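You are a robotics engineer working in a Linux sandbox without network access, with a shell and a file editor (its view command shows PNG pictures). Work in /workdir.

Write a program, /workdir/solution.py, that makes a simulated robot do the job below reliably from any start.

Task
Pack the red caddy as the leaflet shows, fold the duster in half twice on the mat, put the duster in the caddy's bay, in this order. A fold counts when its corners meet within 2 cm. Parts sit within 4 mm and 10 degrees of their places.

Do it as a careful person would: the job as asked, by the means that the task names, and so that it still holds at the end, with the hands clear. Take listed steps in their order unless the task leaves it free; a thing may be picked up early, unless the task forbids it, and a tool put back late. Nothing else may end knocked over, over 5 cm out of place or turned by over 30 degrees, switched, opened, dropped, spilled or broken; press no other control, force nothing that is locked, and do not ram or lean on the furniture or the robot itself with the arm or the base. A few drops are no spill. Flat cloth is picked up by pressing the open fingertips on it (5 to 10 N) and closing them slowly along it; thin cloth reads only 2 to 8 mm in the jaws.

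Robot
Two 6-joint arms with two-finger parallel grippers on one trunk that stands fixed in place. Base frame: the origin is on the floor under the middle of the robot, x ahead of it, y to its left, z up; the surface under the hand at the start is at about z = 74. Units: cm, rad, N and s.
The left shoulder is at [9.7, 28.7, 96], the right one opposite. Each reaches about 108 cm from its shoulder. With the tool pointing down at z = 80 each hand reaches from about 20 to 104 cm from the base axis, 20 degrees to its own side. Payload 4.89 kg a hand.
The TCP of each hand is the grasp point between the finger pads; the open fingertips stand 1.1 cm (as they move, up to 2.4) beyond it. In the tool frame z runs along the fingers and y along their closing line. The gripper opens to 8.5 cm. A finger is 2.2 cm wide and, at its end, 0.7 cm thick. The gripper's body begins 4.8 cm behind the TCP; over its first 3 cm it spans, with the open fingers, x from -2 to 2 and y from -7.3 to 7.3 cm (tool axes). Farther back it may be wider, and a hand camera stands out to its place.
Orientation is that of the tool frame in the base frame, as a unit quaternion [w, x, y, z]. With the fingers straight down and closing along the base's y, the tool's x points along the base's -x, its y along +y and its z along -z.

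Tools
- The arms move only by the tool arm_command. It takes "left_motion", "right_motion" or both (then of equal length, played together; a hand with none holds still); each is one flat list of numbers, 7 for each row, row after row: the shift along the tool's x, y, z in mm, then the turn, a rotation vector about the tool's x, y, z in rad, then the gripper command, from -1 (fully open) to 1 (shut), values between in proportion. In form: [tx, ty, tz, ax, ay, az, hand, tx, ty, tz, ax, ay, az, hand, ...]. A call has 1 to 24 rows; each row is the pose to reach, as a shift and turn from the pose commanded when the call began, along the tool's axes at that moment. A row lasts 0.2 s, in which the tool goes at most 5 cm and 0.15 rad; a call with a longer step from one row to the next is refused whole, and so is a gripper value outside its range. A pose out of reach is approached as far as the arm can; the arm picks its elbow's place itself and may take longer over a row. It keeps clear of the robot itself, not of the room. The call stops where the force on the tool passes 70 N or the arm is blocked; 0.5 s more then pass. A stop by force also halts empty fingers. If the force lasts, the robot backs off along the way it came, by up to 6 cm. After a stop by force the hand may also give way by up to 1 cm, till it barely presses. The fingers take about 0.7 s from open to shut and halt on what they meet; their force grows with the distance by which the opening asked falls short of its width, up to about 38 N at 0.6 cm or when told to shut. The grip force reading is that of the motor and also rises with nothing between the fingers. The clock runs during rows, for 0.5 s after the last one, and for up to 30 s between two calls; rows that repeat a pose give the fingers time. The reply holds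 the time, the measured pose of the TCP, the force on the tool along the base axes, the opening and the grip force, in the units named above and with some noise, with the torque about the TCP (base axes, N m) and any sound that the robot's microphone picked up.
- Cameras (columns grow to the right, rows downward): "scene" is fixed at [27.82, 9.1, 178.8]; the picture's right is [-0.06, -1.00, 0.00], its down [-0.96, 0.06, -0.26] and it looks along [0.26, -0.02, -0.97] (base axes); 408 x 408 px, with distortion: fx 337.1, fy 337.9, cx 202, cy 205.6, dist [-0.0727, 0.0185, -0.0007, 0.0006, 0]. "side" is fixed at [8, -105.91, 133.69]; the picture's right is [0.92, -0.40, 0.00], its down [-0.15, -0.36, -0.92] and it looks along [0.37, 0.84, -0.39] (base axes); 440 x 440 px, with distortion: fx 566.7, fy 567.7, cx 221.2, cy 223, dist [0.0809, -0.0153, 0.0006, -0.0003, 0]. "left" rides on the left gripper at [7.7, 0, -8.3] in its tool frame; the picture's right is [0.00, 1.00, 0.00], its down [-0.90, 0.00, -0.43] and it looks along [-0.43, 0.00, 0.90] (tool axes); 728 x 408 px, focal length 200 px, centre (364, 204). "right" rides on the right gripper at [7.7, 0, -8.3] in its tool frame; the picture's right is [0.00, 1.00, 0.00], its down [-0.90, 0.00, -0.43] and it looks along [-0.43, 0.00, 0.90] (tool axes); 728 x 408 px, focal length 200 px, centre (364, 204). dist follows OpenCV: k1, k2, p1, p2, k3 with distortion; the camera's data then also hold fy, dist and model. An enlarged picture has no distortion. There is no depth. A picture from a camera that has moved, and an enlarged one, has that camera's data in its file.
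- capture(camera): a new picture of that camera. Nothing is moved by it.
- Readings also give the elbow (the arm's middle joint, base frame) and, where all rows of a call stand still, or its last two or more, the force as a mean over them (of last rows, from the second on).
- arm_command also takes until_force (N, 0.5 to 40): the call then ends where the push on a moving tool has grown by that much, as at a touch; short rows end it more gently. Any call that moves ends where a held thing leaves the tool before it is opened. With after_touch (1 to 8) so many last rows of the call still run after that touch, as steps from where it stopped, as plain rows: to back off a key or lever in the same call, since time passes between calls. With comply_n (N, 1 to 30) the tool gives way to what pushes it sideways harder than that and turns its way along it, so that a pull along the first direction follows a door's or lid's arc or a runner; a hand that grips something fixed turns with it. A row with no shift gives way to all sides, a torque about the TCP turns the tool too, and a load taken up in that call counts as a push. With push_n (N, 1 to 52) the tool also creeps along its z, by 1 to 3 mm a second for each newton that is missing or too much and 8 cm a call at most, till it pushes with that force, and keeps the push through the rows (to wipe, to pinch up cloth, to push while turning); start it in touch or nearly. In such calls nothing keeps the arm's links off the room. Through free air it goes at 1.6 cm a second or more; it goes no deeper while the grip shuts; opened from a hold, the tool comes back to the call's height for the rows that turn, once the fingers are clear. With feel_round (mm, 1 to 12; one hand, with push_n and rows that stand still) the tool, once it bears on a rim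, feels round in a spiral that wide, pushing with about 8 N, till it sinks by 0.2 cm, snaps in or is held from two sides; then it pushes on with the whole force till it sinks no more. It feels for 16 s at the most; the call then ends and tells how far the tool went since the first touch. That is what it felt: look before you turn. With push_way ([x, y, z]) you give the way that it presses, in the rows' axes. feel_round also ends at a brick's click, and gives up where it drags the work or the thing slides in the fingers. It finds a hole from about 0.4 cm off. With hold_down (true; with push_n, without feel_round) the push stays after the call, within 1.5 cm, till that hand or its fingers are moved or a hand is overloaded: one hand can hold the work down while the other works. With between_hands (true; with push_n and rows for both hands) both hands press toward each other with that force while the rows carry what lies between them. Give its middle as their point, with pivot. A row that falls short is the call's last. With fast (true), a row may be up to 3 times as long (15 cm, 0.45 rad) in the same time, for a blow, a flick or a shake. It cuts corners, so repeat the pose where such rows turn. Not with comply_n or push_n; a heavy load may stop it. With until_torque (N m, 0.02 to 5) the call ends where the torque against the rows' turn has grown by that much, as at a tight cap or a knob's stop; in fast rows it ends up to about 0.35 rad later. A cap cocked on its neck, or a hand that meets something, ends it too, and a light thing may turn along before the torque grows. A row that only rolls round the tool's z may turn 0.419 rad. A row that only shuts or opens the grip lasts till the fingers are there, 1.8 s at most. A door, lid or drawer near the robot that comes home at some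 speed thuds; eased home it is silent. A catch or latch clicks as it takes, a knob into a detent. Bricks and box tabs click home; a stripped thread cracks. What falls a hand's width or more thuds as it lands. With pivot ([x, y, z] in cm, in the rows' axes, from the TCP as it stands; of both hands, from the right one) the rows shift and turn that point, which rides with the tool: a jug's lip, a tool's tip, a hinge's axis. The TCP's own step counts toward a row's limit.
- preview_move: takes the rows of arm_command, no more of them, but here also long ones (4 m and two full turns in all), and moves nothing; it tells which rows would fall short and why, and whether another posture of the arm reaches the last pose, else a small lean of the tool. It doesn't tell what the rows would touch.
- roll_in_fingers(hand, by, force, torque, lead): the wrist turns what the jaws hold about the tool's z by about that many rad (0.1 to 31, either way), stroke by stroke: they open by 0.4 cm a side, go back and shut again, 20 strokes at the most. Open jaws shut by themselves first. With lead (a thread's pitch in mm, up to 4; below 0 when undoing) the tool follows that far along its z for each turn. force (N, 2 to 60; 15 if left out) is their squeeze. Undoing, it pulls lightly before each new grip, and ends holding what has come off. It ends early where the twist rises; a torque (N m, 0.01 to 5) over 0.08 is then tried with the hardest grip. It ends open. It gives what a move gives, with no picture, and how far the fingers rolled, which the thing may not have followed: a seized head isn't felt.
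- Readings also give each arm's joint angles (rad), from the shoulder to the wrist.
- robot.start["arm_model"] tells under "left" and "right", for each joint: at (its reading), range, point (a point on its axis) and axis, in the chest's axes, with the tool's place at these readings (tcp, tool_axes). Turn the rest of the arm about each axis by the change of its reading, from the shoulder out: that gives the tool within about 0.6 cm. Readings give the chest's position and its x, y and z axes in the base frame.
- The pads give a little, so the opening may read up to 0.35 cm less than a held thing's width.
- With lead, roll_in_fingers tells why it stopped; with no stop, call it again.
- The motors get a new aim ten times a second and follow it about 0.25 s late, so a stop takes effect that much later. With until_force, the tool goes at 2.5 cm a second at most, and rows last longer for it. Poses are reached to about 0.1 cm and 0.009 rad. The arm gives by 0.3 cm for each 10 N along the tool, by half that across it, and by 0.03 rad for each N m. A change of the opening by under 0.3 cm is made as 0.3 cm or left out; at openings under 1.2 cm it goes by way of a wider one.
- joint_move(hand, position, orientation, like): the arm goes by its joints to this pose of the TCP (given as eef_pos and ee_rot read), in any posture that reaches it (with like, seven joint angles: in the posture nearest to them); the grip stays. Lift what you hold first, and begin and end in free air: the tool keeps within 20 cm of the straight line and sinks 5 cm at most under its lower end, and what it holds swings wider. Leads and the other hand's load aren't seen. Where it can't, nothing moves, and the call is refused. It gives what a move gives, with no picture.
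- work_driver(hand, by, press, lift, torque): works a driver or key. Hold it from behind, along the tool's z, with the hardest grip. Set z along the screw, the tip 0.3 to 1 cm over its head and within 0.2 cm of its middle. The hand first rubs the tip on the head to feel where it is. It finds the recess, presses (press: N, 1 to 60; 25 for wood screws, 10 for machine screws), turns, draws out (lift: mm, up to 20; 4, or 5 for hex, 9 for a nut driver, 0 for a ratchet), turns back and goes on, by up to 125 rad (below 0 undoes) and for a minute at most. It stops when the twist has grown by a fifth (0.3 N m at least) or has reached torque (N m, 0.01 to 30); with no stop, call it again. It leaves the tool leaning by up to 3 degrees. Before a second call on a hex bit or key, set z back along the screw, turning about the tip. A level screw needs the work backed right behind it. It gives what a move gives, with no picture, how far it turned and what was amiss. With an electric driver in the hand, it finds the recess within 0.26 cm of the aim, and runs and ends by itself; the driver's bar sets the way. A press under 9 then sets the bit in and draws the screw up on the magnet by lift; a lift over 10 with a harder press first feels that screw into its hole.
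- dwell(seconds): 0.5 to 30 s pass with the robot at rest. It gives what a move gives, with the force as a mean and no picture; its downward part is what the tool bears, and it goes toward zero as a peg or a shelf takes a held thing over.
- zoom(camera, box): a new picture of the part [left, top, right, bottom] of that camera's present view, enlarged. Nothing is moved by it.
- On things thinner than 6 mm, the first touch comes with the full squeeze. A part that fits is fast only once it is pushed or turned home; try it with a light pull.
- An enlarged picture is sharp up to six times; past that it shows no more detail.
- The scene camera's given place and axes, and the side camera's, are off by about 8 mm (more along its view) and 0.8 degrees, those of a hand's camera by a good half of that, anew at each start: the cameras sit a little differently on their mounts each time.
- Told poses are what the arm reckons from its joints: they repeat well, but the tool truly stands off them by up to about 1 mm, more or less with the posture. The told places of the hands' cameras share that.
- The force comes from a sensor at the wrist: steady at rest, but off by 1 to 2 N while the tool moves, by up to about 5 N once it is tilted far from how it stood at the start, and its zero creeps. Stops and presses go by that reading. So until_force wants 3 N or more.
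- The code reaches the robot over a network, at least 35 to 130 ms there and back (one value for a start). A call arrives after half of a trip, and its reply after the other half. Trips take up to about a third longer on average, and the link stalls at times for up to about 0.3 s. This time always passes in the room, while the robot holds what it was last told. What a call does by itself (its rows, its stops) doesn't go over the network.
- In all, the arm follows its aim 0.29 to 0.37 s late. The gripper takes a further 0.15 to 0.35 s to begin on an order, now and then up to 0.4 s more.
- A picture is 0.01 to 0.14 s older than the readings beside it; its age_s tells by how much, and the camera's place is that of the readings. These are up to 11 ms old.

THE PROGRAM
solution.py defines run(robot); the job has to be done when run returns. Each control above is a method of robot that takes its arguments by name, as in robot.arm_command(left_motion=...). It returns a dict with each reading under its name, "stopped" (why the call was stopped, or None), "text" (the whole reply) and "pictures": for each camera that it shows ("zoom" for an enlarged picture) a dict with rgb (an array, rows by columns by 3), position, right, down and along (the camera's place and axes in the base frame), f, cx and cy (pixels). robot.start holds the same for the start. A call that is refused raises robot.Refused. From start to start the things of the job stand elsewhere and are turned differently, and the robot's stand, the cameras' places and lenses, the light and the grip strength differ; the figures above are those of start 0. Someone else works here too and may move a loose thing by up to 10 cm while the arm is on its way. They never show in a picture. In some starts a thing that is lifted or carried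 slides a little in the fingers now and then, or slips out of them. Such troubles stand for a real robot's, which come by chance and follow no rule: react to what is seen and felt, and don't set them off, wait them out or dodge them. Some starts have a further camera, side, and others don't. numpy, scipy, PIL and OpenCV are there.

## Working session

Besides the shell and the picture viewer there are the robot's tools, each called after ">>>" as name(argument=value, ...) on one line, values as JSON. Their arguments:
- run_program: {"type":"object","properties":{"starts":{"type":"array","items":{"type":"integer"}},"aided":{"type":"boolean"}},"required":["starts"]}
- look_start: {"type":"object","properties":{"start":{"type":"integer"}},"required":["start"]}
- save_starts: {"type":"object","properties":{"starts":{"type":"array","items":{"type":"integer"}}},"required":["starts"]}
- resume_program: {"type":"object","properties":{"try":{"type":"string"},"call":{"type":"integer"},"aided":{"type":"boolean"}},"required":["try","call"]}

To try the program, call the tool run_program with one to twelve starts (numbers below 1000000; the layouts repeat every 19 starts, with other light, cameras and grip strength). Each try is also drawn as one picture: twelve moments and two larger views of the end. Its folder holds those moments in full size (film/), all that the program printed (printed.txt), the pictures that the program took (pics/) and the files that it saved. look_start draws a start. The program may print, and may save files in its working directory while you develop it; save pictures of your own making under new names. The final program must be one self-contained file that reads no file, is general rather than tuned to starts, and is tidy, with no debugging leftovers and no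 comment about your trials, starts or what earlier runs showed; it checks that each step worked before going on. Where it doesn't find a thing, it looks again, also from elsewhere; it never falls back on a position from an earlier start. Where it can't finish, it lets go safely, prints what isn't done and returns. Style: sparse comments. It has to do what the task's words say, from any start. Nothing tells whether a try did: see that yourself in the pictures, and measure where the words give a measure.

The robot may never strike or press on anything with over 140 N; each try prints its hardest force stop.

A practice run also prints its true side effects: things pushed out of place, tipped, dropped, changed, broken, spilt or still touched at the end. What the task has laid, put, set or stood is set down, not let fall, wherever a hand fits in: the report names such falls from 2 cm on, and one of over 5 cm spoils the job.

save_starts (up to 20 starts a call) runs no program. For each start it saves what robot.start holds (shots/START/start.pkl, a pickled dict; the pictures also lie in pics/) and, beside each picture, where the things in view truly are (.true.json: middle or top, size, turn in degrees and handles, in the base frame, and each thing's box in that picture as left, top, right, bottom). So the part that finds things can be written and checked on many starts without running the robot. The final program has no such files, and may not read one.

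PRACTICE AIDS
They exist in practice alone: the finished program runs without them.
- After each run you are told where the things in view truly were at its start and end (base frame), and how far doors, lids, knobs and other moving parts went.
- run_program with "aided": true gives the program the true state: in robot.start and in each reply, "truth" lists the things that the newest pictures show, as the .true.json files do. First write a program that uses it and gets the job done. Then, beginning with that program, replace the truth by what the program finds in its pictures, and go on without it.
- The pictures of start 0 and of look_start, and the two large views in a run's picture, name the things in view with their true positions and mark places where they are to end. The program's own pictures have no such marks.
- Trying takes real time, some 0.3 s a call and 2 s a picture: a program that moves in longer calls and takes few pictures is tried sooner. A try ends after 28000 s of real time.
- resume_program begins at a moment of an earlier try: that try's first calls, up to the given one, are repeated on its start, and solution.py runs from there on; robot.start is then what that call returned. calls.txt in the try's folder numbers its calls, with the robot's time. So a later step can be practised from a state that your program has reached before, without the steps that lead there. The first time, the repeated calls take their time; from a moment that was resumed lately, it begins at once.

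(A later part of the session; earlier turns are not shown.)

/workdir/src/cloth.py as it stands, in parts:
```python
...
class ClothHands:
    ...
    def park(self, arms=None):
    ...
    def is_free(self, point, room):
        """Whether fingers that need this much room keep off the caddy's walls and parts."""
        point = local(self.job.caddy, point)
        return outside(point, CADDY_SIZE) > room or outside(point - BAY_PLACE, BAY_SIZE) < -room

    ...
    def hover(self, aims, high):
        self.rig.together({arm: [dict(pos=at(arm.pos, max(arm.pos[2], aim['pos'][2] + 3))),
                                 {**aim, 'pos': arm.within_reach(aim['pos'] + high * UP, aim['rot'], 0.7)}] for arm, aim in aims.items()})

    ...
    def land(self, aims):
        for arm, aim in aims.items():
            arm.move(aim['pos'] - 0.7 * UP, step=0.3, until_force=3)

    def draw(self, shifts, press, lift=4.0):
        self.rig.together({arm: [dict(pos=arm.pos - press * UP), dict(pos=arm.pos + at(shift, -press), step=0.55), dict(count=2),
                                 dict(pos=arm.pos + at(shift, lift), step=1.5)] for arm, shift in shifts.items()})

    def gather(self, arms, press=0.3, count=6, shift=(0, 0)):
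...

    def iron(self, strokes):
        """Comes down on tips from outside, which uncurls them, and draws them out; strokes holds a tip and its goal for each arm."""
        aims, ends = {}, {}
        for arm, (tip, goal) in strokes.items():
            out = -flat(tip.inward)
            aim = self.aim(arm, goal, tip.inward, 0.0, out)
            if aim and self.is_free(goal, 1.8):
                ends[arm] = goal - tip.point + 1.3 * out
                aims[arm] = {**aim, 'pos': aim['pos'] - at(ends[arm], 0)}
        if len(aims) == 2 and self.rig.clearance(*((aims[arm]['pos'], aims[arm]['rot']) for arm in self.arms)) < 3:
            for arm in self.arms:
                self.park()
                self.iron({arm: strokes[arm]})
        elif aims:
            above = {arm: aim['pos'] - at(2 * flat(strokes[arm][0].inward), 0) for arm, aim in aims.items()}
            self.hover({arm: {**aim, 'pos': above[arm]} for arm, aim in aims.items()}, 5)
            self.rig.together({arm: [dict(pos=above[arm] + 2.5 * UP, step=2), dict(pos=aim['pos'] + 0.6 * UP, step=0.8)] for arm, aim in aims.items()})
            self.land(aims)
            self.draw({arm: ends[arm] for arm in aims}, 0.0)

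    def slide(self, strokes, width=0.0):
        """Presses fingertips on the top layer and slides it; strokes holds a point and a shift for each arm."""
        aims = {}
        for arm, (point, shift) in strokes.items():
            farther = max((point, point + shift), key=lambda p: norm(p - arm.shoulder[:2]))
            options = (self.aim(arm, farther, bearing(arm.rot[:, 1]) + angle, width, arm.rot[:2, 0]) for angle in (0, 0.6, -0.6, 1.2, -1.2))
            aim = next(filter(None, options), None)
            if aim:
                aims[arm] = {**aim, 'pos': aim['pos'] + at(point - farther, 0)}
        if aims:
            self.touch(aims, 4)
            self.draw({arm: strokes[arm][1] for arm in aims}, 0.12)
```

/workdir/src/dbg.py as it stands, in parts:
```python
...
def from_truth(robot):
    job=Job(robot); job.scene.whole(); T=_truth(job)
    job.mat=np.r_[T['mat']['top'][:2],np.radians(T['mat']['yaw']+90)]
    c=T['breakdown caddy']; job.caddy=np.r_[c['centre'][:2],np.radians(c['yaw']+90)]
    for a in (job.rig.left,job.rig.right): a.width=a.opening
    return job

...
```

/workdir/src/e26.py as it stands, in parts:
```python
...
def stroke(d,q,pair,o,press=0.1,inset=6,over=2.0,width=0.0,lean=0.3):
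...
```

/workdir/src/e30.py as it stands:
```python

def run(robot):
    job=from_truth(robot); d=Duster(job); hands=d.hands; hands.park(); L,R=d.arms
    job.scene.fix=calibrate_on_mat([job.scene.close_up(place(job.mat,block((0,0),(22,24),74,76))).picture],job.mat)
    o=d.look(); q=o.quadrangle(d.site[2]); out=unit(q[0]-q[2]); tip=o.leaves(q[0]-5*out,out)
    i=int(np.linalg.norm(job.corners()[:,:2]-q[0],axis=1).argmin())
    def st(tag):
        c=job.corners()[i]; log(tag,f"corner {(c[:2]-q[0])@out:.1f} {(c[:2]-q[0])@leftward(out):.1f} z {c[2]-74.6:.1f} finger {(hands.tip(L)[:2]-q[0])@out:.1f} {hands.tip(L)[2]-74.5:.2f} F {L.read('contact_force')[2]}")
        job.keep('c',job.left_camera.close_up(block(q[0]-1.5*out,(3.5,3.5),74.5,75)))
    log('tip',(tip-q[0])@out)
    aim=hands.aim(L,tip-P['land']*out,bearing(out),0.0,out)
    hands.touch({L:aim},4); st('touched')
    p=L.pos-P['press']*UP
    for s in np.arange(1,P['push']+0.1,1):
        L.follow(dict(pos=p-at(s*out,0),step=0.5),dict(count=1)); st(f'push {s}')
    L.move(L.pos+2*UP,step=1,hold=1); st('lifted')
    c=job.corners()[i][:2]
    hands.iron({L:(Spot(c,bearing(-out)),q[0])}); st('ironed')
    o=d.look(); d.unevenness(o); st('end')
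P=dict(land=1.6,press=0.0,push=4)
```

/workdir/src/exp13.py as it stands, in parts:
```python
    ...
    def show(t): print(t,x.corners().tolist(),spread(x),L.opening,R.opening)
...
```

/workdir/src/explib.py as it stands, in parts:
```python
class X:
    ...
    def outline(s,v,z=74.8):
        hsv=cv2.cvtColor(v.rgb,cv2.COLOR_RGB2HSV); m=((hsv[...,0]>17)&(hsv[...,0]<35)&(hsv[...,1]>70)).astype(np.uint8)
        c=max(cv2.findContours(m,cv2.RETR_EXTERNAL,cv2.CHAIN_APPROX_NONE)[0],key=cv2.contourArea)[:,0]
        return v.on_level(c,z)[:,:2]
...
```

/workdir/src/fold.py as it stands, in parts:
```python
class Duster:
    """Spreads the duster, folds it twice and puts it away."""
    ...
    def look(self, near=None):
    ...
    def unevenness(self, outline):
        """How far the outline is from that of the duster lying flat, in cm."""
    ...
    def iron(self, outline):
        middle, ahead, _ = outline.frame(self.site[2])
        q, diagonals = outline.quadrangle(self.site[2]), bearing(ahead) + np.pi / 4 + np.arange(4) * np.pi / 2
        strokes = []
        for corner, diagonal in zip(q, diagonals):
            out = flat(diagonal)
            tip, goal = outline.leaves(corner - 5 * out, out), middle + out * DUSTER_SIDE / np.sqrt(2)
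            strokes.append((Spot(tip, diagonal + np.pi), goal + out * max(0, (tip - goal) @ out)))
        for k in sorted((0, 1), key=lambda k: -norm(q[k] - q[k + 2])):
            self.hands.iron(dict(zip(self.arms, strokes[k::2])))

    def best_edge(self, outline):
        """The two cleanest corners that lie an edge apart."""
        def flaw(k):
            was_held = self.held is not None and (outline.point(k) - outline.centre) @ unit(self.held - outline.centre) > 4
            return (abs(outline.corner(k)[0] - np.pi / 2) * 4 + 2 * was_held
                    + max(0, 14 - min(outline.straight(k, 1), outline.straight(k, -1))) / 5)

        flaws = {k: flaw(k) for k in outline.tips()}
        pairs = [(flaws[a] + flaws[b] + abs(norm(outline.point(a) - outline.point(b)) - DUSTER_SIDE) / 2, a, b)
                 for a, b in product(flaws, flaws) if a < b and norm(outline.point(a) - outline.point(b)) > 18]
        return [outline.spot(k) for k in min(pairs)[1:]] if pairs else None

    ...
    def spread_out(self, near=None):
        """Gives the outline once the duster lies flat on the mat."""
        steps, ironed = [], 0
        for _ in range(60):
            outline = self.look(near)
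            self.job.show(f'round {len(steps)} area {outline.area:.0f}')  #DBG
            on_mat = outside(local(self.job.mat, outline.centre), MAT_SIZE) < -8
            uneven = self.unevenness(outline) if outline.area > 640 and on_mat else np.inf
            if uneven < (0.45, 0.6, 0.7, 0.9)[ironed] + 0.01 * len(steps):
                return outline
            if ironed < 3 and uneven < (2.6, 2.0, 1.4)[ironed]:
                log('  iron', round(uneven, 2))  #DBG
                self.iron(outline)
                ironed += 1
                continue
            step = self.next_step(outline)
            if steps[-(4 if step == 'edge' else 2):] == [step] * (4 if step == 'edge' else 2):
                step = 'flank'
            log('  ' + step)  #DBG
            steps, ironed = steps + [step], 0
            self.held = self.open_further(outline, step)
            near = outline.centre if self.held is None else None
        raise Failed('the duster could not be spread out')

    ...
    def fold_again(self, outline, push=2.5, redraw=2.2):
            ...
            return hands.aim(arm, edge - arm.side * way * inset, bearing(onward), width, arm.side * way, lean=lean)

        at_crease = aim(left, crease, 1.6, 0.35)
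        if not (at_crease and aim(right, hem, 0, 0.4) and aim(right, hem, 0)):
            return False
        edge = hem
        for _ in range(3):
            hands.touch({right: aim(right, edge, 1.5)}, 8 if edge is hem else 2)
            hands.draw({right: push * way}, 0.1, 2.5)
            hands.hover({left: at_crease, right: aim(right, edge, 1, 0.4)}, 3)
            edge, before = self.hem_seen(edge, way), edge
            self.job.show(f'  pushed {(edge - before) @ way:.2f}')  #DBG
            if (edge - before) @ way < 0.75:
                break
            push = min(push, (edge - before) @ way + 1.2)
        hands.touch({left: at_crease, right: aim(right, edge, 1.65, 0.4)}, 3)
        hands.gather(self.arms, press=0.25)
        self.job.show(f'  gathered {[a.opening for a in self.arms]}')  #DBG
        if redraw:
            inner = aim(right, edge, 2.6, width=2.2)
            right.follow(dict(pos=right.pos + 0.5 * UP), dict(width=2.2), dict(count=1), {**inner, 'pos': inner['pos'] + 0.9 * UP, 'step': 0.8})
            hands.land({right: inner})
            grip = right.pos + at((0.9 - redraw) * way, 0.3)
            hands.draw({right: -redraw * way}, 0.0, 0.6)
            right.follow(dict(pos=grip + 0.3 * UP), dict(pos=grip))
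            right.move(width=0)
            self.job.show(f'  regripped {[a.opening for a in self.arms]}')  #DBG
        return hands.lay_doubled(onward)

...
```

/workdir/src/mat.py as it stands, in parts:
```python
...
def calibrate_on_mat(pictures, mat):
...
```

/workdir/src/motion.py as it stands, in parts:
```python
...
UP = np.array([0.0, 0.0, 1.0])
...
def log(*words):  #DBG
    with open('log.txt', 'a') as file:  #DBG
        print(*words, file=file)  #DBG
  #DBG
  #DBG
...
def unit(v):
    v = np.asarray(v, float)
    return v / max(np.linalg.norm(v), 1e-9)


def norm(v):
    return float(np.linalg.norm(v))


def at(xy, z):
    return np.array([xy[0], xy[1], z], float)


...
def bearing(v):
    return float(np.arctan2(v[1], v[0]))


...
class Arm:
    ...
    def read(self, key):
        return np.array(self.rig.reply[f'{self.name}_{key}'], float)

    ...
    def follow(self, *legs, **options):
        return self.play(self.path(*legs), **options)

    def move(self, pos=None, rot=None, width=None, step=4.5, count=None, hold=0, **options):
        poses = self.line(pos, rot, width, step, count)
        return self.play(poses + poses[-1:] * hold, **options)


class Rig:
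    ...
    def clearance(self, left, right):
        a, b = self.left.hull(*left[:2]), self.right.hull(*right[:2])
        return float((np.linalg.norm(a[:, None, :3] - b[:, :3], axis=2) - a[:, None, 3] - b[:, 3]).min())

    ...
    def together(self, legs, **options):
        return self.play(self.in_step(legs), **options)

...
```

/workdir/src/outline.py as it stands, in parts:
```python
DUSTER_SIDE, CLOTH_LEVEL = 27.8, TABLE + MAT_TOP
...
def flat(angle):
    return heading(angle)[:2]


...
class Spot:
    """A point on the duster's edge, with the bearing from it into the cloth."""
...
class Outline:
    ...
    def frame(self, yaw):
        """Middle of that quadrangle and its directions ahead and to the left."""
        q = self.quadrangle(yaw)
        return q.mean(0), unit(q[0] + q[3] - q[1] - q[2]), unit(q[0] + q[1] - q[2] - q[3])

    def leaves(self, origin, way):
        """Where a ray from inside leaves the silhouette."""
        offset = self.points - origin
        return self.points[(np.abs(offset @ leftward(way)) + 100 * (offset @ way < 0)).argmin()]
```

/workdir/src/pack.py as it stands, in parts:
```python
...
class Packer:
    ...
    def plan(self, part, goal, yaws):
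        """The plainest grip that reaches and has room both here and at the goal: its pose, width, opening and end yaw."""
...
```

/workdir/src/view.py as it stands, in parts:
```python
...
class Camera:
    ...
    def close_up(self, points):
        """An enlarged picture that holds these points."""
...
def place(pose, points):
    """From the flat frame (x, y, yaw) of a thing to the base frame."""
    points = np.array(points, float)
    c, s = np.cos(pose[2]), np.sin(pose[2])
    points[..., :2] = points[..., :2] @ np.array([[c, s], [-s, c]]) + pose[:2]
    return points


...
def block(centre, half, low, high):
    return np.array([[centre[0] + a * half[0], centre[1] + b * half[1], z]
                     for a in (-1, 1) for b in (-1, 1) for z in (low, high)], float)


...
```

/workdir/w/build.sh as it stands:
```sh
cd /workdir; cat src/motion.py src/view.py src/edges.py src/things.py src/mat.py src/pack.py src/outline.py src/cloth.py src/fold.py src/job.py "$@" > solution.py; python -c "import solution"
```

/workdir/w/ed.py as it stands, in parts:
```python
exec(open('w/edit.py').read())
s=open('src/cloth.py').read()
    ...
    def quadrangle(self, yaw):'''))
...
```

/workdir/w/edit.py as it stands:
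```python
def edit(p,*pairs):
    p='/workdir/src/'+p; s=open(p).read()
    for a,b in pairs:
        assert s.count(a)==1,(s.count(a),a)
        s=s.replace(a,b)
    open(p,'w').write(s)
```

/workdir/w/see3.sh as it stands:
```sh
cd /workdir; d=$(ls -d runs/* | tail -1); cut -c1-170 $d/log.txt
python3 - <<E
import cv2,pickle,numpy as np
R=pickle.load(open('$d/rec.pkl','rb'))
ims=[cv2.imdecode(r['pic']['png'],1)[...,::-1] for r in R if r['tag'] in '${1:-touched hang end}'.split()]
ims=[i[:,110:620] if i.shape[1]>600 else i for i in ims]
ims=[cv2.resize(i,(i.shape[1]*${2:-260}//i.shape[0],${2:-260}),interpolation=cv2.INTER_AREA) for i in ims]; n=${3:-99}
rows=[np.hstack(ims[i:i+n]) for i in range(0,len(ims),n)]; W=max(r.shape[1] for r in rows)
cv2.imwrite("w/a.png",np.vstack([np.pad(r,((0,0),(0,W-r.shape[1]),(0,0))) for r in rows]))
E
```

>>> resume_program(try="090_start7", call=105, aided=true)

```text
start 7: the program ran to its end; ended at 303 s after 30 calls; force stops 0; side effects: none; picture: runs/091_start7/film.png
truly, at the start (base frame, cm): breakdown caddy middle [61.5, -28.5, 75.3], turned -90.0 degrees; chain lube can middle [71.0, -8.5, 79.4], turned -90.0 degrees; brake fluid bottle middle [71.0, 13.5, 78.4], turned -90.0 degrees; bulb carton middle [71.0, 2.5, 77.3], turned -90.0 degrees; patch tin middle [60.5, 2.5, 75.7], turned -90.0 degrees; fuse carton middle [50.5, -8.5, 75.6], turned -90.0 degrees; tape roll middle [60.5, 13.5, 75.4], turned -90.0 degrees; spark plug carton middle [60.5, -8.5, 75.6], turned -90.0 degrees; box spanner middle [50.5, 7.5, 75.5], turned -90.0 degrees; duster middle [77.4, 34.6, 76.0], its own corners [[70.3, 40.4, 75.8], [75.2, 34.4, 74.3], [72.9, 29.0, 74.1], [83.1, 41.6, 74.1]], 24% lying open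; mat top [60.5, 2.5, 74.5], turned -90.0 degrees; caddy's bay top [52.9, -28.5, 74.3], turned -90.0 degrees; rubber mat middle [60.5, 2.5, 74.2], turned -90.0 degrees
truly, at the end (base frame, cm): breakdown caddy middle [61.5, -28.5, 75.3], turned -90.0 degrees; chain lube can middle [76.0, -22.3, 80.3], turned -90.0 degrees; brake fluid bottle middle [76.1, -28.5, 79.3], turned -90.0 degrees; bulb carton middle [76.2, -34.7, 78.2], turned -90.0 degrees; patch tin middle [70.0, -22.3, 76.6], turned -91.0 degrees; fuse carton middle [70.0, -28.7, 76.5], turned -90.0 degrees; tape roll middle [70.1, -34.8, 76.3], turned -90.0 degrees; spark plug carton middle [64.4, -23.9, 76.5], turned -90.0 degrees; box spanner middle [64.5, -33.4, 76.9], turned -90.0 degrees; duster middle [62.2, 2.7, 74.6], its own corners [[47.9, 16.0, 74.6], [74.4, 15.8, 74.6], [76.5, -10.4, 75.3], [48.8, -11.8, 74.6]], 100% lying open; mat top [60.5, 2.5, 74.5], turned -90.0 degrees; caddy's bay top [52.9, -28.5, 74.3], turned -90.0 degrees
```

```bash
cd /workdir; sh w/see3.sh c 260 4
```

```text
tip -0.9279751184440042
touched corner -1.7 0.0 z 0.0 finger -2.4 0.19 F 1.3
push 1.0 corner -1.7 0.0 z 0.0 finger -3.4 0.19 F 0.2
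push 2.0 corner -2.4 -0.0 z 0.0 finger -4.4 0.19 F 0.4
push 3.0 corner -3.3 0.1 z 0.0 finger -5.4 0.19 F 1.7
push 4.0 corner -4.3 -0.0 z 0.0 finger -6.4 0.19 F 2.4
lifted corner -4.3 -0.0 z 0.0 finger -6.4 2.19 F -0.2
ironed corner -0.5 -0.0 z 0.0 finger 0.0 4.20 F -0.6
   sides [28.  28.1 27.9 27.7] gaps [1.3 0.2 0.3 0.1] 1.3 skew 0.7
end corner -0.5 -0.0 z 0.0 finger 2.9 22.09 F 0.1
```

View /workdir/w/a.png

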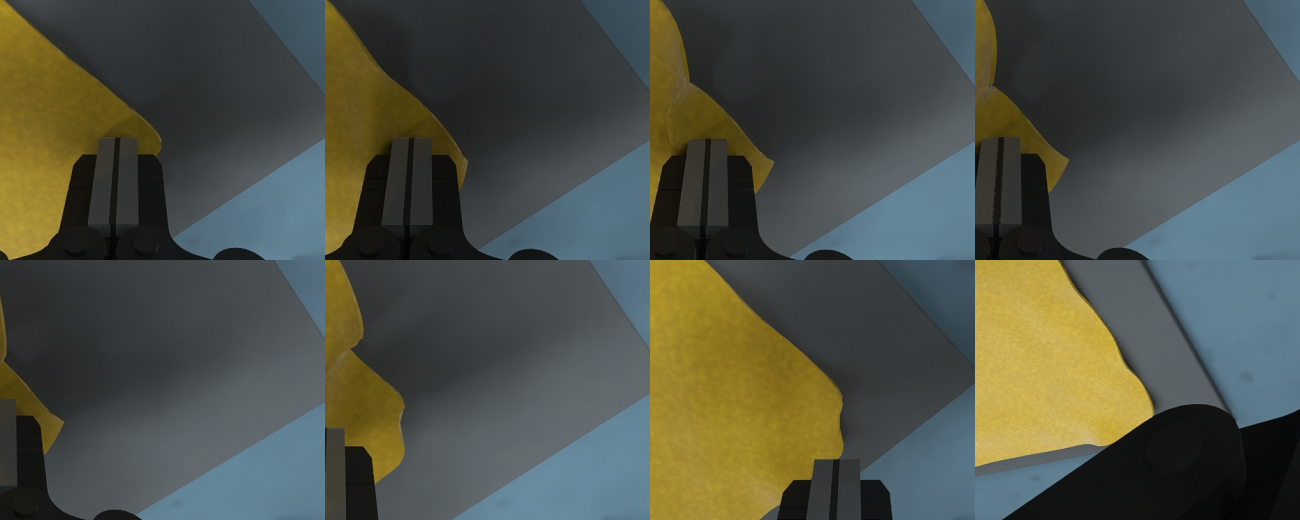

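```bash
cd /workdir; python - <<'E'
s=open('src/e30.py').read()
a=s.index("    L.move(L.pos+2*UP"); b=s.index("    o=d.look(); d.unevenness")
s=s[:a]+"""    gap=(q[0]-tip)@out
    for s in (P['push']-1,0,-2*gap):
        L.follow(dict(pos=p-at(s*out,0),step=0.5),dict(count=1)); st(f'back {s}')
    L.move(L.pos+2*UP,step=1,hold=1); st('lifted')
"""+s[b:]
s=s.replace("P=dict(land=1.6,press=0.0,push=4)","P=dict(land=0.6,press=0.0,push=3)").replace("(P['push']-1,0,-2*gap)","(P['push']-1,0.5,0)")
open('src/e30.py','w').write(s)
E
sh w/build.sh src/dbg.py src/e30.py
```

```text
(no output)
```

>>> resume_program(try="090_start7", call=105, aided=true)

```text
start 7: the program ran to its end; ended at 298 s after 29 calls; force stops 0; side effects: none; picture: runs/092_start7/film.png
truly, at the start (base frame, cm): breakdown caddy middle [61.5, -28.5, 75.3], turned -90.0 degrees; chain lube can middle [71.0, -8.5, 79.4], turned -90.0 degrees; brake fluid bottle middle [71.0, 13.5, 78.4], turned -90.0 degrees; bulb carton middle [71.0, 2.5, 77.3], turned -90.0 degrees; patch tin middle [60.5, 2.5, 75.7], turned -90.0 degrees; fuse carton middle [50.5, -8.5, 75.6], turned -90.0 degrees; tape roll middle [60.5, 13.5, 75.4], turned -90.0 degrees; spark plug carton middle [60.5, -8.5, 75.6], turned -90.0 degrees; box spanner middle [50.5, 7.5, 75.5], turned -90.0 degrees; duster middle [77.4, 34.6, 76.0], its own corners [[70.3, 40.4, 75.8], [75.2, 34.4, 74.3], [72.9, 29.0, 74.1], [83.1, 41.6, 74.1]], 24% lying open; mat top [60.5, 2.5, 74.5], turned -90.0 degrees; caddy's bay top [52.9, -28.5, 74.3], turned -90.0 degrees; rubber mat middle [60.5, 2.5, 74.2], turned -90.0 degrees
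truly, at the end (base frame, cm): breakdown caddy middle [61.5, -28.5, 75.3], turned -90.0 degrees; chain lube can middle [76.0, -22.3, 80.3], turned -90.0 degrees; brake fluid bottle middle [76.1, -28.5, 79.3], turned -90.0 degrees; bulb carton middle [76.2, -34.7, 78.2], turned -90.0 degrees; patch tin middle [70.0, -22.3, 76.6], turned -91.0 degrees; fuse carton middle [70.0, -28.7, 76.5], turned -90.0 degrees; tape roll middle [70.1, -34.8, 76.3], turned -90.0 degrees; spark plug carton middle [64.4, -23.9, 76.5], turned -90.0 degrees; box spanner middle [64.5, -33.4, 76.9], turned -90.0 degrees; duster middle [61.2, 1.6, 74.7], its own corners [[46.9, 15.1, 74.6], [73.2, 14.7, 74.6], [75.7, -11.6, 75.2], [47.9, -12.7, 74.6]], 99% lying open; mat top [60.5, 2.5, 74.5], turned -90.0 degrees; caddy's bay top [52.9, -28.5, 74.3], turned -90.0 degrees
```

```bash
cd /workdir; sh w/see3.sh c 240 5
```

```text
tip -0.971451791322412
touched corner -1.7 0.0 z -0.1 finger -1.4 0.23 F 1.4
push 1.0 corner -2.5 -0.0 z -0.1 finger -2.4 0.23 F 0.5
push 2.0 corner -3.5 0.0 z -0.1 finger -3.4 0.23 F 0.3
push 3.0 corner -3.1 -0.0 z 0.0 finger -4.4 0.23 F 0.2
back 2 corner -2.3 0.0 z 0.0 finger -3.4 0.23 F 0.0
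back 0.5 corner -2.1 0.1 z 0.0 finger -1.9 0.23 F -0.2
back 0 corner -2.1 0.1 z 0.0 finger -1.4 0.23 F -0.3
lifted corner -2.1 0.1 z 0.0 finger -1.4 2.23 F 0.0
   sides [27.7 27.8 28.2 27.9] gaps [1.9 0.3 0.2 0.1] 1.9 skew -0.2
end corner -2.1 0.1 z 0.0 finger 2.9 22.09 F -0.2
```

View /workdir/w/a.png

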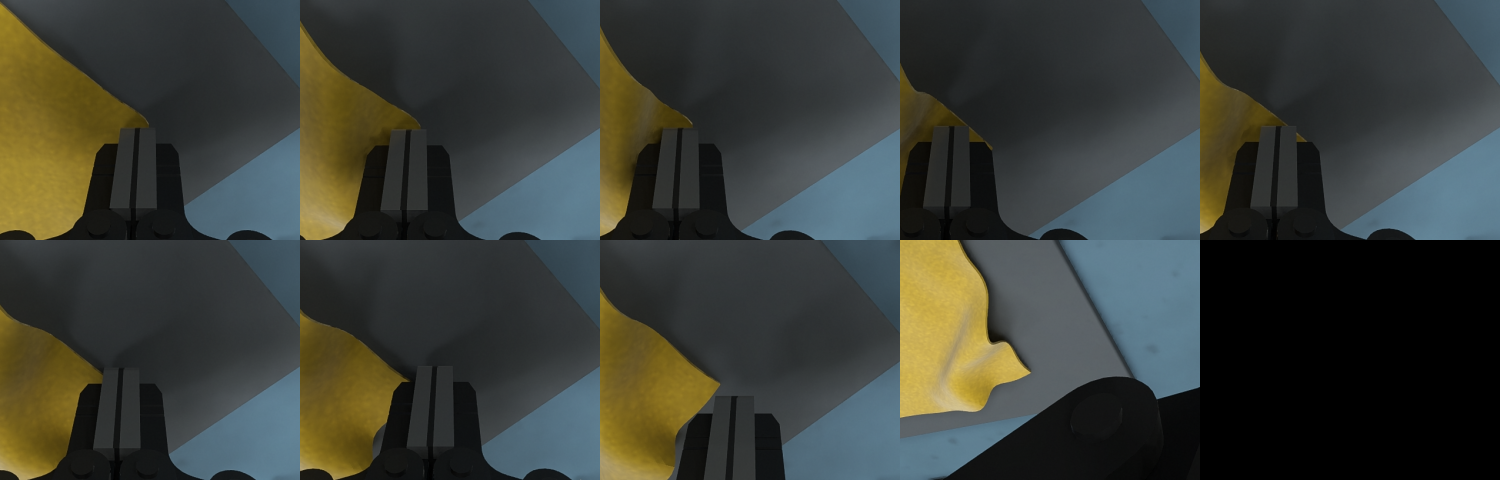

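```bash
cd /workdir; python - <<'E'
exec(open('w/edit.py').read())
s=open('src/cloth.py').read()
a=s.index("    def iron(self"); b=s.index("    def slide(self")
s=s[:a]+'''    def iron(self, strokes):
        """Comes down on tips from outside, rolls out those tucked under, and draws them to their goals; strokes holds a tip and a goal for each arm."""
        aims, outs = {}, {arm: -flat(tip.inward) for arm, (tip, _) in strokes.items()}
        for arm, (tip, goal) in strokes.items():
            aim = self.aim(arm, goal, tip.inward, 0.0, outs[arm])
            if aim and self.is_free(goal, 1.8):
                tucked = norm(goal - tip.point) > 0.55
                aims[arm] = {**aim, 'pos': aim['pos'] + at(tip.point - goal - (0.7 if tucked else 1.3) * outs[arm], 0)}
        if len(aims) == 2 and self.rig.clearance(*((aims[arm]['pos'], aims[arm]['rot']) for arm in self.arms)) < 3:
            for arm in self.arms:
                self.park()
                self.iron({arm: strokes[arm]})
        elif aims:
            above = {arm: aim['pos'] + at(2 * outs[arm], 0) for arm, aim in aims.items()}
            self.hover({arm: {**aim, 'pos': above[arm]} for arm, aim in aims.items()}, 5)
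            self.rig.together({arm: [dict(pos=above[arm] + 2.5 * UP, step=2), dict(pos=aim['pos'] + 0.6 * UP, step=0.8)] for arm, aim in aims.items()})
            self.land(aims)
            tucked = {arm: aim for arm, aim in aims.items() if norm(strokes[arm][1] - strokes[arm][0].point) > 0.55}
            if tucked:
                self.rig.together({arm: [dict(pos=arm.pos - at(3 * outs[arm], 0), step=0.5), dict(count=1)] for arm in tucked})
                self.job.show('   pushed')  #DBG
                self.land({arm: dict(pos=arm.pos) for arm in tucked})
            self.draw({arm: strokes[arm][1] - self.tip(arm)[:2] for arm in aims}, 0.0)

'''+s[b:]
open('src/cloth.py','w').write(s)
E
cat > src/e30.py <<'E'

def run(robot):
    job=from_truth(robot); d=Duster(job); hands=d.hands; hands.park(); L,R=d.arms
    job.scene.fix=calibrate_on_mat([job.scene.close_up(place(job.mat,block((0,0),(22,24),74,76))).picture],job.mat)
    for k in range(3):
        o=d.look(); job.keep('c',job.scene.close_up(block(o.centre,(17,17),74,75))); job.show('state'); d.unevenness(o)
        if k<2: d.iron(o)
E
sh w/build.sh src/dbg.py src/e30.py
```

```text
(no output)
```

>>> resume_program(try="090_start7", call=105, aided=true)

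```text
start 7: the program ran to its end; ended at 337 s after 39 calls; force stops 0; side effects: none; picture: runs/093_start7/film.png
truly, at the start (base frame, cm): breakdown caddy middle [61.5, -28.5, 75.3], turned -90.0 degrees; chain lube can middle [71.0, -8.5, 79.4], turned -90.0 degrees; brake fluid bottle middle [71.0, 13.5, 78.4], turned -90.0 degrees; bulb carton middle [71.0, 2.5, 77.3], turned -90.0 degrees; patch tin middle [60.5, 2.5, 75.7], turned -90.0 degrees; fuse carton middle [50.5, -8.5, 75.6], turned -90.0 degrees; tape roll middle [60.5, 13.5, 75.4], turned -90.0 degrees; spark plug carton middle [60.5, -8.5, 75.6], turned -90.0 degrees; box spanner middle [50.5, 7.5, 75.5], turned -90.0 degrees; duster middle [77.4, 34.6, 76.0], its own corners [[70.3, 40.4, 75.8], [75.2, 34.4, 74.3], [72.9, 29.0, 74.1], [83.1, 41.6, 74.1]], 24% lying open; mat top [60.5, 2.5, 74.5], turned -90.0 degrees; caddy's bay top [52.9, -28.5, 74.3], turned -90.0 degrees; rubber mat middle [60.5, 2.5, 74.2], turned -90.0 degrees
truly, at the end (base frame, cm): breakdown caddy middle [61.5, -28.5, 75.3], turned -90.0 degrees; chain lube can middle [76.0, -22.3, 80.3], turned -90.0 degrees; brake fluid bottle middle [76.1, -28.5, 79.3], turned -90.0 degrees; bulb carton middle [76.2, -34.7, 78.2], turned -90.0 degrees; patch tin middle [70.0, -22.3, 76.6], turned -91.0 degrees; fuse carton middle [70.0, -28.7, 76.5], turned -90.0 degrees; tape roll middle [70.1, -34.8, 76.3], turned -90.0 degrees; spark plug carton middle [64.4, -23.9, 76.5], turned -90.0 degrees; box spanner middle [64.5, -33.4, 76.9], turned -90.0 degrees; duster middle [61.3, 1.7, 74.6], its own corners [[46.9, 15.1, 74.6], [73.5, 14.8, 74.6], [75.7, -11.5, 75.3], [47.9, -12.7, 74.6]],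 100% lying open; mat top [60.5, 2.5, 74.5], turned -90.0 degrees; caddy's bay top [52.9, -28.5, 74.3], turned -90.0 degrees
```

```bash
cd /workdir; sh w/see3.sh c 400 5
```

```text
state t 277.2 [[46.9, 15.1, 74.6], [73.5, 14.9, 74.6], [75.7, -11.6, 75.2], [47.9, -12.7, 74.6]] 1.0 [26.6, 26.6, 27.8, 27.8, 37.6, 39.3]
   sides [28.  27.9 28.  27.9] gaps [1.  0.2 0.3 0. ] 1.0 skew 0.2
   pushed t 288.6 [[46.9, 15.1, 74.6], [71.5, 12.7, 74.5], [75.7, -11.6, 75.2], [47.9, -12.7, 74.6]] 0.98 [24.7, 24.7, 27.8, 27.8, 34.7, 39.3]
state t 306.9 [[46.9, 15.1, 74.6], [72.7, 13.6, 74.6], [75.7, -11.6, 75.2], [47.9, -12.7, 74.6]] 1.0 [25.4, 25.8, 27.8, 27.8, 36.1, 39.3]
   sides [27.7 27.9 28.2 27.8] gaps [2.  0.2 0.2 0.1] 2.0 skew 0.0
   pushed t 317.9 [[46.9, 15.1, 74.6], [71.0, 12.0, 74.6], [75.7, -11.6, 75.2], [47.9, -12.7, 74.6]] 0.97 [24.1, 24.3, 27.8, 27.8, 33.8, 39.3]
state t 337.0 [[46.9, 15.1, 74.6], [73.5, 14.8, 74.6], [75.7, -11.5, 75.3], [47.9, -12.7, 74.6]] 1.0 [26.4, 26.6, 27.8, 27.8, 37.6, 39.2]
   sides [28.  28.  28.  27.9] gaps [1.1 0.1 0.3 0.1] 1.1 skew 0.3
```

View /workdir/w/a.png

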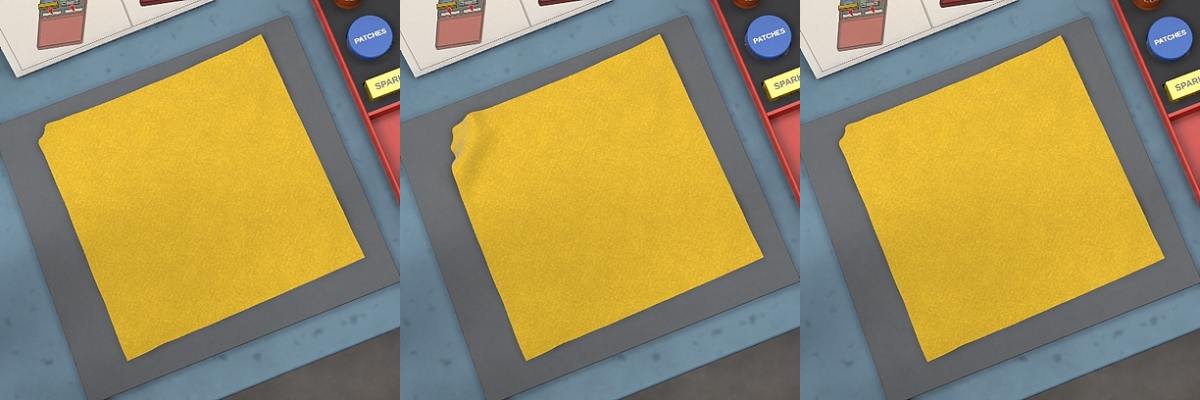

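```bash
cd /workdir; python - <<'E'
exec(open('w/edit.py').read())
s=open('src/cloth.py').read()
a=s.index("    def iron(self"); b=s.index("    def slide(self")
s=s[:a]+'''    def iron(self, strokes):
        """Comes down on tips from outside, which uncurls them, and draws the fingertips to their goals; strokes holds a Spot, a goal and a press for each arm."""
        aims, outs = {}, {arm: -flat(stroke[0].inward) for arm, stroke in strokes.items()}
        for arm, (spot, goal, _) in strokes.items():
            farther = max((spot.point, goal), key=lambda point: norm(point - arm.shoulder[:2]))
            aim = self.aim(arm, farther, spot.inward, 0.0, outs[arm])
            if aim and self.is_free(goal, 1.8):
                aims[arm] = {**aim, 'pos': aim['pos'] + at(spot.point - farther, 0)}
        if len(aims) == 2 and self.rig.clearance(*((aims[arm]['pos'], aims[arm]['rot']) for arm in self.arms)) < 3:
            for arm in self.arms:
                self.park()
                self.iron({arm: strokes[arm]})
        elif aims:
            above = {arm: aim['pos'] + at(2 * outs[arm], 0) for arm, aim in aims.items()}
            self.hover({arm: {**aim, 'pos': above[arm]} for arm, aim in aims.items()}, 5)
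            self.rig.together({arm: [dict(pos=above[arm] + 2.5 * UP, step=2), dict(pos=aim['pos'] + 0.6 * UP, step=0.8)] for arm, aim in aims.items()})
            self.land(aims)
            self.draw({arm: at(strokes[arm][1] - strokes[arm][0].point, -strokes[arm][2]) for arm in aims})

'''+s[b:]
s=s.replace('''    def draw(self, shifts, press, lift=4.0):
        self.rig.together({arm: [dict(pos=arm.pos - press * UP), dict(pos=arm.pos + at(shift, -press), step=0.55), dict(count=2),
                                 dict(pos=arm.pos + at(shift, lift), step=1.5)] for arm, shift in shifts.items()})
''','''    def draw(self, shifts, lift=4.0):
        """Presses by the downward part of each shift, slides by the rest and lifts."""
        self.rig.together({arm: [dict(pos=arm.pos + shift * UP), dict(pos=arm.pos + shift, step=0.55), dict(count=2),
                                 dict(pos=arm.pos + at(shift, lift), step=1.5)] for arm, shift in shifts.items()})
''').replace("self.draw({arm: strokes[arm][1] for arm in aims}, 0.12)","self.draw({arm: at(strokes[arm][1], -0.12) for arm in aims})")
open('src/cloth.py','w').write(s)
edit('fold.py',("hands.draw({right: push * way}, 0.1, 2.5)","hands.draw({right: at(push * way, -0.1)}, 2.5)"),("hands.draw({right: -redraw * way}, 0.0, 0.6)","hands.draw({right: at(-redraw * way, 0)}, 0.6)"),
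("strokes.append((Spot(tip, diagonal + np.pi), goal + out * max(0, (tip - goal) @ out)))","strokes.append((Spot(tip - 1.3 * out, diagonal + np.pi), goal + out * max(0, (tip - goal) @ out), 0.0))"))
E
cat > src/e30.py <<'E'

def run(robot):
    job=from_truth(robot); d=Duster(job); hands=d.hands; hands.park(); L,R=d.arms
    job.scene.fix=calibrate_on_mat([job.scene.close_up(place(job.mat,block((0,0),(22,24),74,76))).picture],job.mat)
    def look():
        o=d.look(); job.keep('c',job.scene.close_up(block(o.centre,(17,17),74,75))); job.show('state'); d.unevenness(o); return o
    o=look(); q=o.quadrangle(d.site[2]); out=unit(q[0]-q[2]); tip=o.leaves(q[0]-5*out,out); other=o.leaves(q[2]+5*out,-out)
    hands.iron({L:(Spot(tip-1.6*out,bearing(-out)),tip-(1.6+2.4)*out,0.0),R:(Spot(other+2.5*out,bearing(out)),other-0.3*out,0.1)})
    o=look(); d.iron(o); o=look()
E
sh w/build.sh src/dbg.py src/e30.py
```

```text
(no output)
```

>>> resume_program(try="090_start7", call=105, aided=true)

```text
start 7: the program ran to its end; ended at 317 s after 30 calls; force stops 0; side effects: none; picture: runs/094_start7/film.png
truly, at the start (base frame, cm): breakdown caddy middle [61.5, -28.5, 75.3], turned -90.0 degrees; chain lube can middle [71.0, -8.5, 79.4], turned -90.0 degrees; brake fluid bottle middle [71.0, 13.5, 78.4], turned -90.0 degrees; bulb carton middle [71.0, 2.5, 77.3], turned -90.0 degrees; patch tin middle [60.5, 2.5, 75.7], turned -90.0 degrees; fuse carton middle [50.5, -8.5, 75.6], turned -90.0 degrees; tape roll middle [60.5, 13.5, 75.4], turned -90.0 degrees; spark plug carton middle [60.5, -8.5, 75.6], turned -90.0 degrees; box spanner middle [50.5, 7.5, 75.5], turned -90.0 degrees; duster middle [77.4, 34.6, 76.0], its own corners [[70.3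, 40.4, 75.8], [75.2, 34.4, 74.3], [72.9, 29.0, 74.1], [83.1, 41.6, 74.1]], 24% lying open; mat top [60.5, 2.5, 74.5], turned -90.0 degrees; caddy's bay top [52.9, -28.5, 74.3], turned -90.0 degrees; rubber mat middle [60.5, 2.5, 74.2], turned -90.0 degrees
truly, at the end (base frame, cm): breakdown caddy middle [61.5, -28.5, 75.3], turned -90.0 degrees; chain lube can middle [76.0, -22.3, 80.3], turned -90.0 degrees; brake fluid bottle middle [76.1, -28.5, 79.3], turned -90.0 degrees; bulb carton middle [76.2, -34.7, 78.2], turned -90.0 degrees; patch tin middle [70.0, -22.3, 76.6], turned -91.0 degrees; fuse carton middle [70.0, -28.7, 76.5], turned -90.0 degrees; tape roll middle [70.1, -34.8, 76.3], turned -90.0 degrees; spark plug carton middle [64.4, -23.9, 76.5], turned -90.0 degrees; box spanner middle [64.5, -33.4, 76.9], turned -90.0 degrees; duster middle [59.7, 0.1, 74.6], its own corners [[45.3, 13.4, 74.6], [72.9, 14.2, 74.6], [74.1, -13.1, 75.2], [46.4, -14.4, 74.6]], 100% lying open; mat top [60.5, 2.5, 74.5], turned -90.0 degrees; caddy's bay top [52.9, -28.5, 74.3], turned -90.0 degrees
```

```bash
cd /workdir; sh w/see3.sh c 400 5
```

```text
state t 277.2 [[46.9, 15.1, 74.6], [73.5, 14.9, 74.6], [75.7, -11.6, 75.2], [47.9, -12.7, 74.6]] 1.0 [26.6, 26.6, 27.8, 27.8, 37.6, 39.3]
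   sides [28.  27.9 28.  27.9] gaps [1.  0.2 0.3 0. ] 1.0 skew 0.2
state t 292.6 [[45.4, 13.4, 74.6], [72.8, 14.1, 74.6], [74.0, -13.1, 75.3], [46.4, -14.4, 74.6]] 1.0 [27.2, 27.4, 27.6, 27.8, 38.8, 39.0]
   sides [27.7 27.8 28.1 28. ] gaps [0.5 0.2 0.3 0.1] 0.5 skew 0.5
state t 316.6 [[45.3, 13.4, 74.6], [72.9, 14.2, 74.6], [74.1, -13.1, 75.2], [46.4, -14.4, 74.6]] 1.0 [27.3, 27.6, 27.7, 27.8, 39.0, 39.1]
   sides [27.8 27.8 28.1 28. ] gaps [0.4 0.1 0.3 0.1] 0.4 skew 0.4
```

View /workdir/w/a.png

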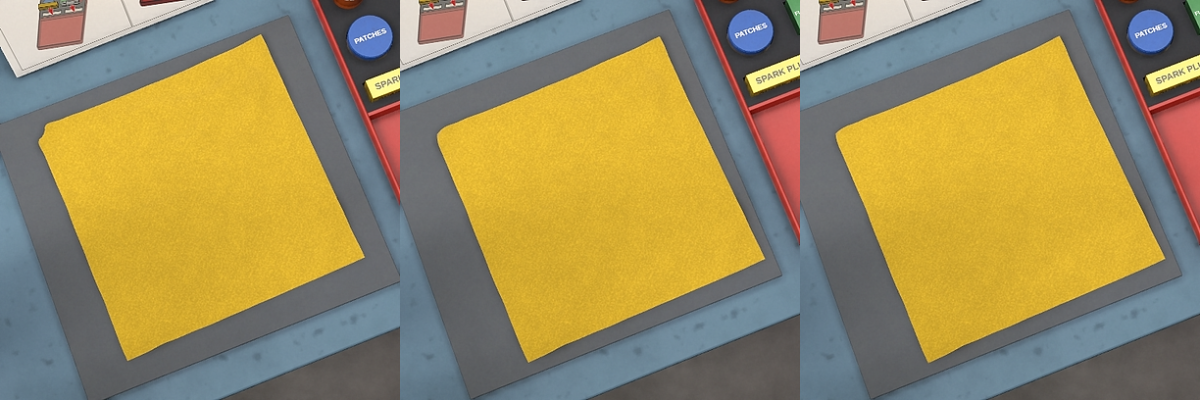

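```bash
cd /workdir; python - <<'E'
exec(open('w/edit.py').read())
s=open('src/fold.py').read()
a=s.index("    def iron(self"); b=s.index("    def best_edge(self")
s=s[:a]+'''    def iron(self, outline, unroll):
        """Draws the corners out square. A tip tucked under is rolled out by shifting the whole duster away from it."""
        middle, ahead, _ = outline.frame(self.site[2])
        q, outs = outline.quadrangle(self.site[2]), [flat(bearing(ahead) + np.pi / 4 + k * np.pi / 2) for k in range(4)]
        tips = [outline.leaves(corner - 5 * out, out) for corner, out in zip(q, outs)]
        gaps = [(corner - tip) @ out for corner, tip, out in zip(q, tips, outs)]

        def stroke(pair, plan):
            self.hands.iron({arm: (Spot(tips[k] - inset * outs[k], bearing(-outs[k])), tips[k] + (run - inset) * outs[k], press)
                             for arm, k in zip(self.arms, (pair, pair + 2)) for inset, run, press in [plan(k)]})

        worst = int(np.argmax(gaps))
        if unroll and gaps[worst] > 0.6:
            shift = 2 * gaps[worst] + 0.5
            log('   unroll', worst, gaps[worst])  #DBG
            return stroke(worst % 2, lambda k: (gaps[k] + 0.65, -shift, 0.0) if k == worst else (2.5, shift + 0.4, 0.1))
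        for pair in sorted((0, 1), key=lambda k: -norm(q[k] - q[k + 2])):
            stroke(pair, lambda k: (1.3, 1.3 + max(0, DUSTER_SIDE / np.sqrt(2) - (tips[k] - middle) @ outs[k]), 0.0))

'''+s[b:]
open('src/fold.py','w').write(s)
edit('fold.py',("if uneven < (0.45, 0.6, 0.7, 0.9)[ironed] + 0.01 * len(steps):","if uneven < 0.45 + 0.07 * ironed + 0.01 * len(steps):"),
("if ironed < 3 and uneven < (2.6, 2.0, 1.4)[ironed]:","if ironed < 5 and uneven < 3.0 - 0.4 * ironed:"),
("self.iron(outline)\n","self.iron(outline, ironed % 2)\n"))
E
echo "FIX=[-0.006, 0.013, -0.0, 0.408, 0.086, 0.407]; CYCLES=1; UNTIL=0; VAR=dict(redraw=[2.2])" > w/p.py
sh w/build.sh src/dbg.py src/e29.py w/p.py
```

```text
(no output)
```

>>> resume_program(try="090_start7", call=105, aided=true)

```text
start 7: the program ran to its end; ended at 466 s after 91 calls; force stops 0; side effects: none; picture: runs/095_start7/film.png
truly, at the start (base frame, cm): breakdown caddy middle [61.5, -28.5, 75.3], turned -90.0 degrees; chain lube can middle [71.0, -8.5, 79.4], turned -90.0 degrees; brake fluid bottle middle [71.0, 13.5, 78.4], turned -90.0 degrees; bulb carton middle [71.0, 2.5, 77.3], turned -90.0 degrees; patch tin middle [60.5, 2.5, 75.7], turned -90.0 degrees; fuse carton middle [50.5, -8.5, 75.6], turned -90.0 degrees; tape roll middle [60.5, 13.5, 75.4], turned -90.0 degrees; spark plug carton middle [60.5, -8.5, 75.6], turned -90.0 degrees; box spanner middle [50.5, 7.5, 75.5], turned -90.0 degrees; duster middle [77.4, 34.6, 76.0], its own corners [[70.3, 40.4, 75.8], [75.2, 34.4, 74.3], [72.9, 29.0, 74.1], [83.1, 41.6, 74.1]], 24% lying open; mat top [60.5, 2.5, 74.5], turned -90.0 degrees; caddy's bay top [52.9, -28.5, 74.3], turned -90.0 degrees; rubber mat middle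 [60.5, 2.5, 74.2], turned -90.0 degrees
truly, at the end (base frame, cm): breakdown caddy middle [61.5, -28.5, 75.3], turned -90.0 degrees; chain lube can middle [76.0, -22.3, 80.3], turned -90.0 degrees; brake fluid bottle middle [76.1, -28.5, 79.3], turned -90.0 degrees; bulb carton middle [76.2, -34.7, 78.2], turned -90.0 degrees; patch tin middle [70.0, -22.3, 76.6], turned -91.0 degrees; fuse carton middle [70.0, -28.7, 76.5], turned -90.0 degrees; tape roll middle [70.1, -34.8, 76.3], turned -90.0 degrees; spark plug carton middle [64.4, -23.9, 76.5], turned -90.0 degrees; box spanner middle [64.5, -33.4, 76.9], turned -90.0 degrees; duster middle [52.6, -29.6, 75.2], its own corners [[58.4, -22.1, 74.5], [58.8, -23.6, 74.9], [59.3, -24.4, 74.5], [58.8, -22.6, 74.5]], 24% lying open; mat top [60.5, 2.5, 74.5], turned -90.0 degrees; caddy's bay top [52.9, -28.5, 74.3], turned -90.0 degrees; rubber mat middle [60.5, 2.5, 74.2], turned -90.0 degrees; leaflet middle [91.4, -4.9, 87.3], turned -89.0 degrees
```

```bash
cd /workdir; sh w/see3.sh "flat strip f1a f1b hem packet f2 inbay bay" 300 4
```

```text
round 0 area 782 t 277.2 [[46.9, 15.1, 74.6], [73.5, 14.9, 74.6], [75.7, -11.6, 75.2], [47.9, -12.7, 74.6]] 1.0 [26.6, 26.6, 27.8, 27.8, 37.6, 39.3]
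   sides [28.  27.9 28.  27.9] gaps [1.  0.2 0.3 0. ] 1.0 skew 0.2
  iron 0.97
round 0 area 783 t 302.6 [[46.9, 15.1, 74.6], [73.5, 14.9, 74.6], [75.7, -11.6, 75.2], [47.9, -12.7, 74.6]] 1.0 [26.6, 26.6, 27.8, 27.8, 37.6, 39.3]
   sides [28.  27.9 28.  27.9] gaps [1.  0.2 0.2 0. ] 1.0 skew 0.2
  iron 0.98
   unroll 0 0.9736332032138473
round 0 area 780 t 317.6 [[45.3, 13.2, 74.6], [72.7, 14.0, 74.6], [73.9, -13.2, 75.3], [46.3, -14.6, 74.6]] 1.0 [27.2, 27.4, 27.6, 27.8, 38.9, 38.9]
   sides [27.6 27.7 28.2 28. ] gaps [0.6 0.2 0.4 0.2] 0.6 skew 0.8
FLAT {0: 'Bb', 1: 'Tb', 2: 'Ta', 3: 'Ba'} [27.4 27.2 27.6 27.8] diag 38.9 38.9 z [0.  0.  0.7 0. ]
   ridge [0.23, 0.23]
   hang t344 Ba(-13.9,12.5,5.3) Bb(13.8,11.8,5.1) Ta(-13.6,14.0,5.4) Tb(13.3,11.9,5.7) [0.8, 1.5]
   laid [0.23, 0.23] t349 Ba(-13.9,6.4,0.2) Bb(13.9,6.3,0.1) Ta(-13.8,6.3,1.0) Tb(13.5,6.0,0.3) [0.5, 0.8]
FOLD1 391 t356 Ba(-13.9,6.4,0.2) Bb(13.9,6.3,0.1) Ta(-13.8,6.3,1.0) Tb(13.5,6.0,0.3) [0.5, 0.8]
VAR {'redraw': 2.2}
  pushed 0.03 t378 Ba(-13.9,6.4,0.3) Bb(13.9,6.3,0.1) Ta(-13.0,6.2,0.9) Tb(12.8,5.6,0.3) [1.1, 1.3]
  gathered [0.29, 0.36] t388 Ba(-11.2,6.2,0.3) Bb(11.0,6.8,0.1) Ta(-10.9,5.8,0.9) Tb(10.1,5.9,0.3) [0.8, 1.3]
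  regripped [0.29, 0.39] t399 Ba(-11.2,6.1,0.3) Bb(11.0,6.8,0.1) Ta(-10.0,6.4,0.7) Tb(9.3,6.5,0.3) [1.3, 1.7]
   ridge [0.29, 0.39]
   hang t404 Ba(10.8,4.6,4.7) Bb(12.9,4.1,4.9) Ta(9.1,5.2,6.2) Tb(12.4,4.7,6.9) 4.2
   laid [0.29, 0.39] t409 Ba(6.0,5.2,1.6) Bb(6.6,4.9,2.0) Ta(4.5,4.7,0.1) Tb(4.5,5.8,1.5) 2.9
FOLD2 198 t415 Ba(6.0,5.2,1.5) Bb(6.7,5.0,1.8) Ta(4.5,4.7,0.1) Tb(4.6,5.7,1.5) 2.8
 nudged by (1.2,-0.7) t428 Ba(6.2,5.2,0.1) Bb(6.9,5.1,0.1) Ta(4.6,5.4,0.1) Tb(5.9,5.4,0.4) 2.4
TIDY2 192 t435 Ba(6.2,5.2,0.1) Bb(6.9,5.1,0.1) Ta(4.6,5.4,0.1) Tb(5.9,5.4,0.4) 2.4
   carry 0.44
BAY 177 t459 Ba(5.9,5.9,0.0) Bb(6.4,5.5,0.0) Ta(4.1,6.4,0.0) Tb(4.9,5.9,0.4) 2.5
```

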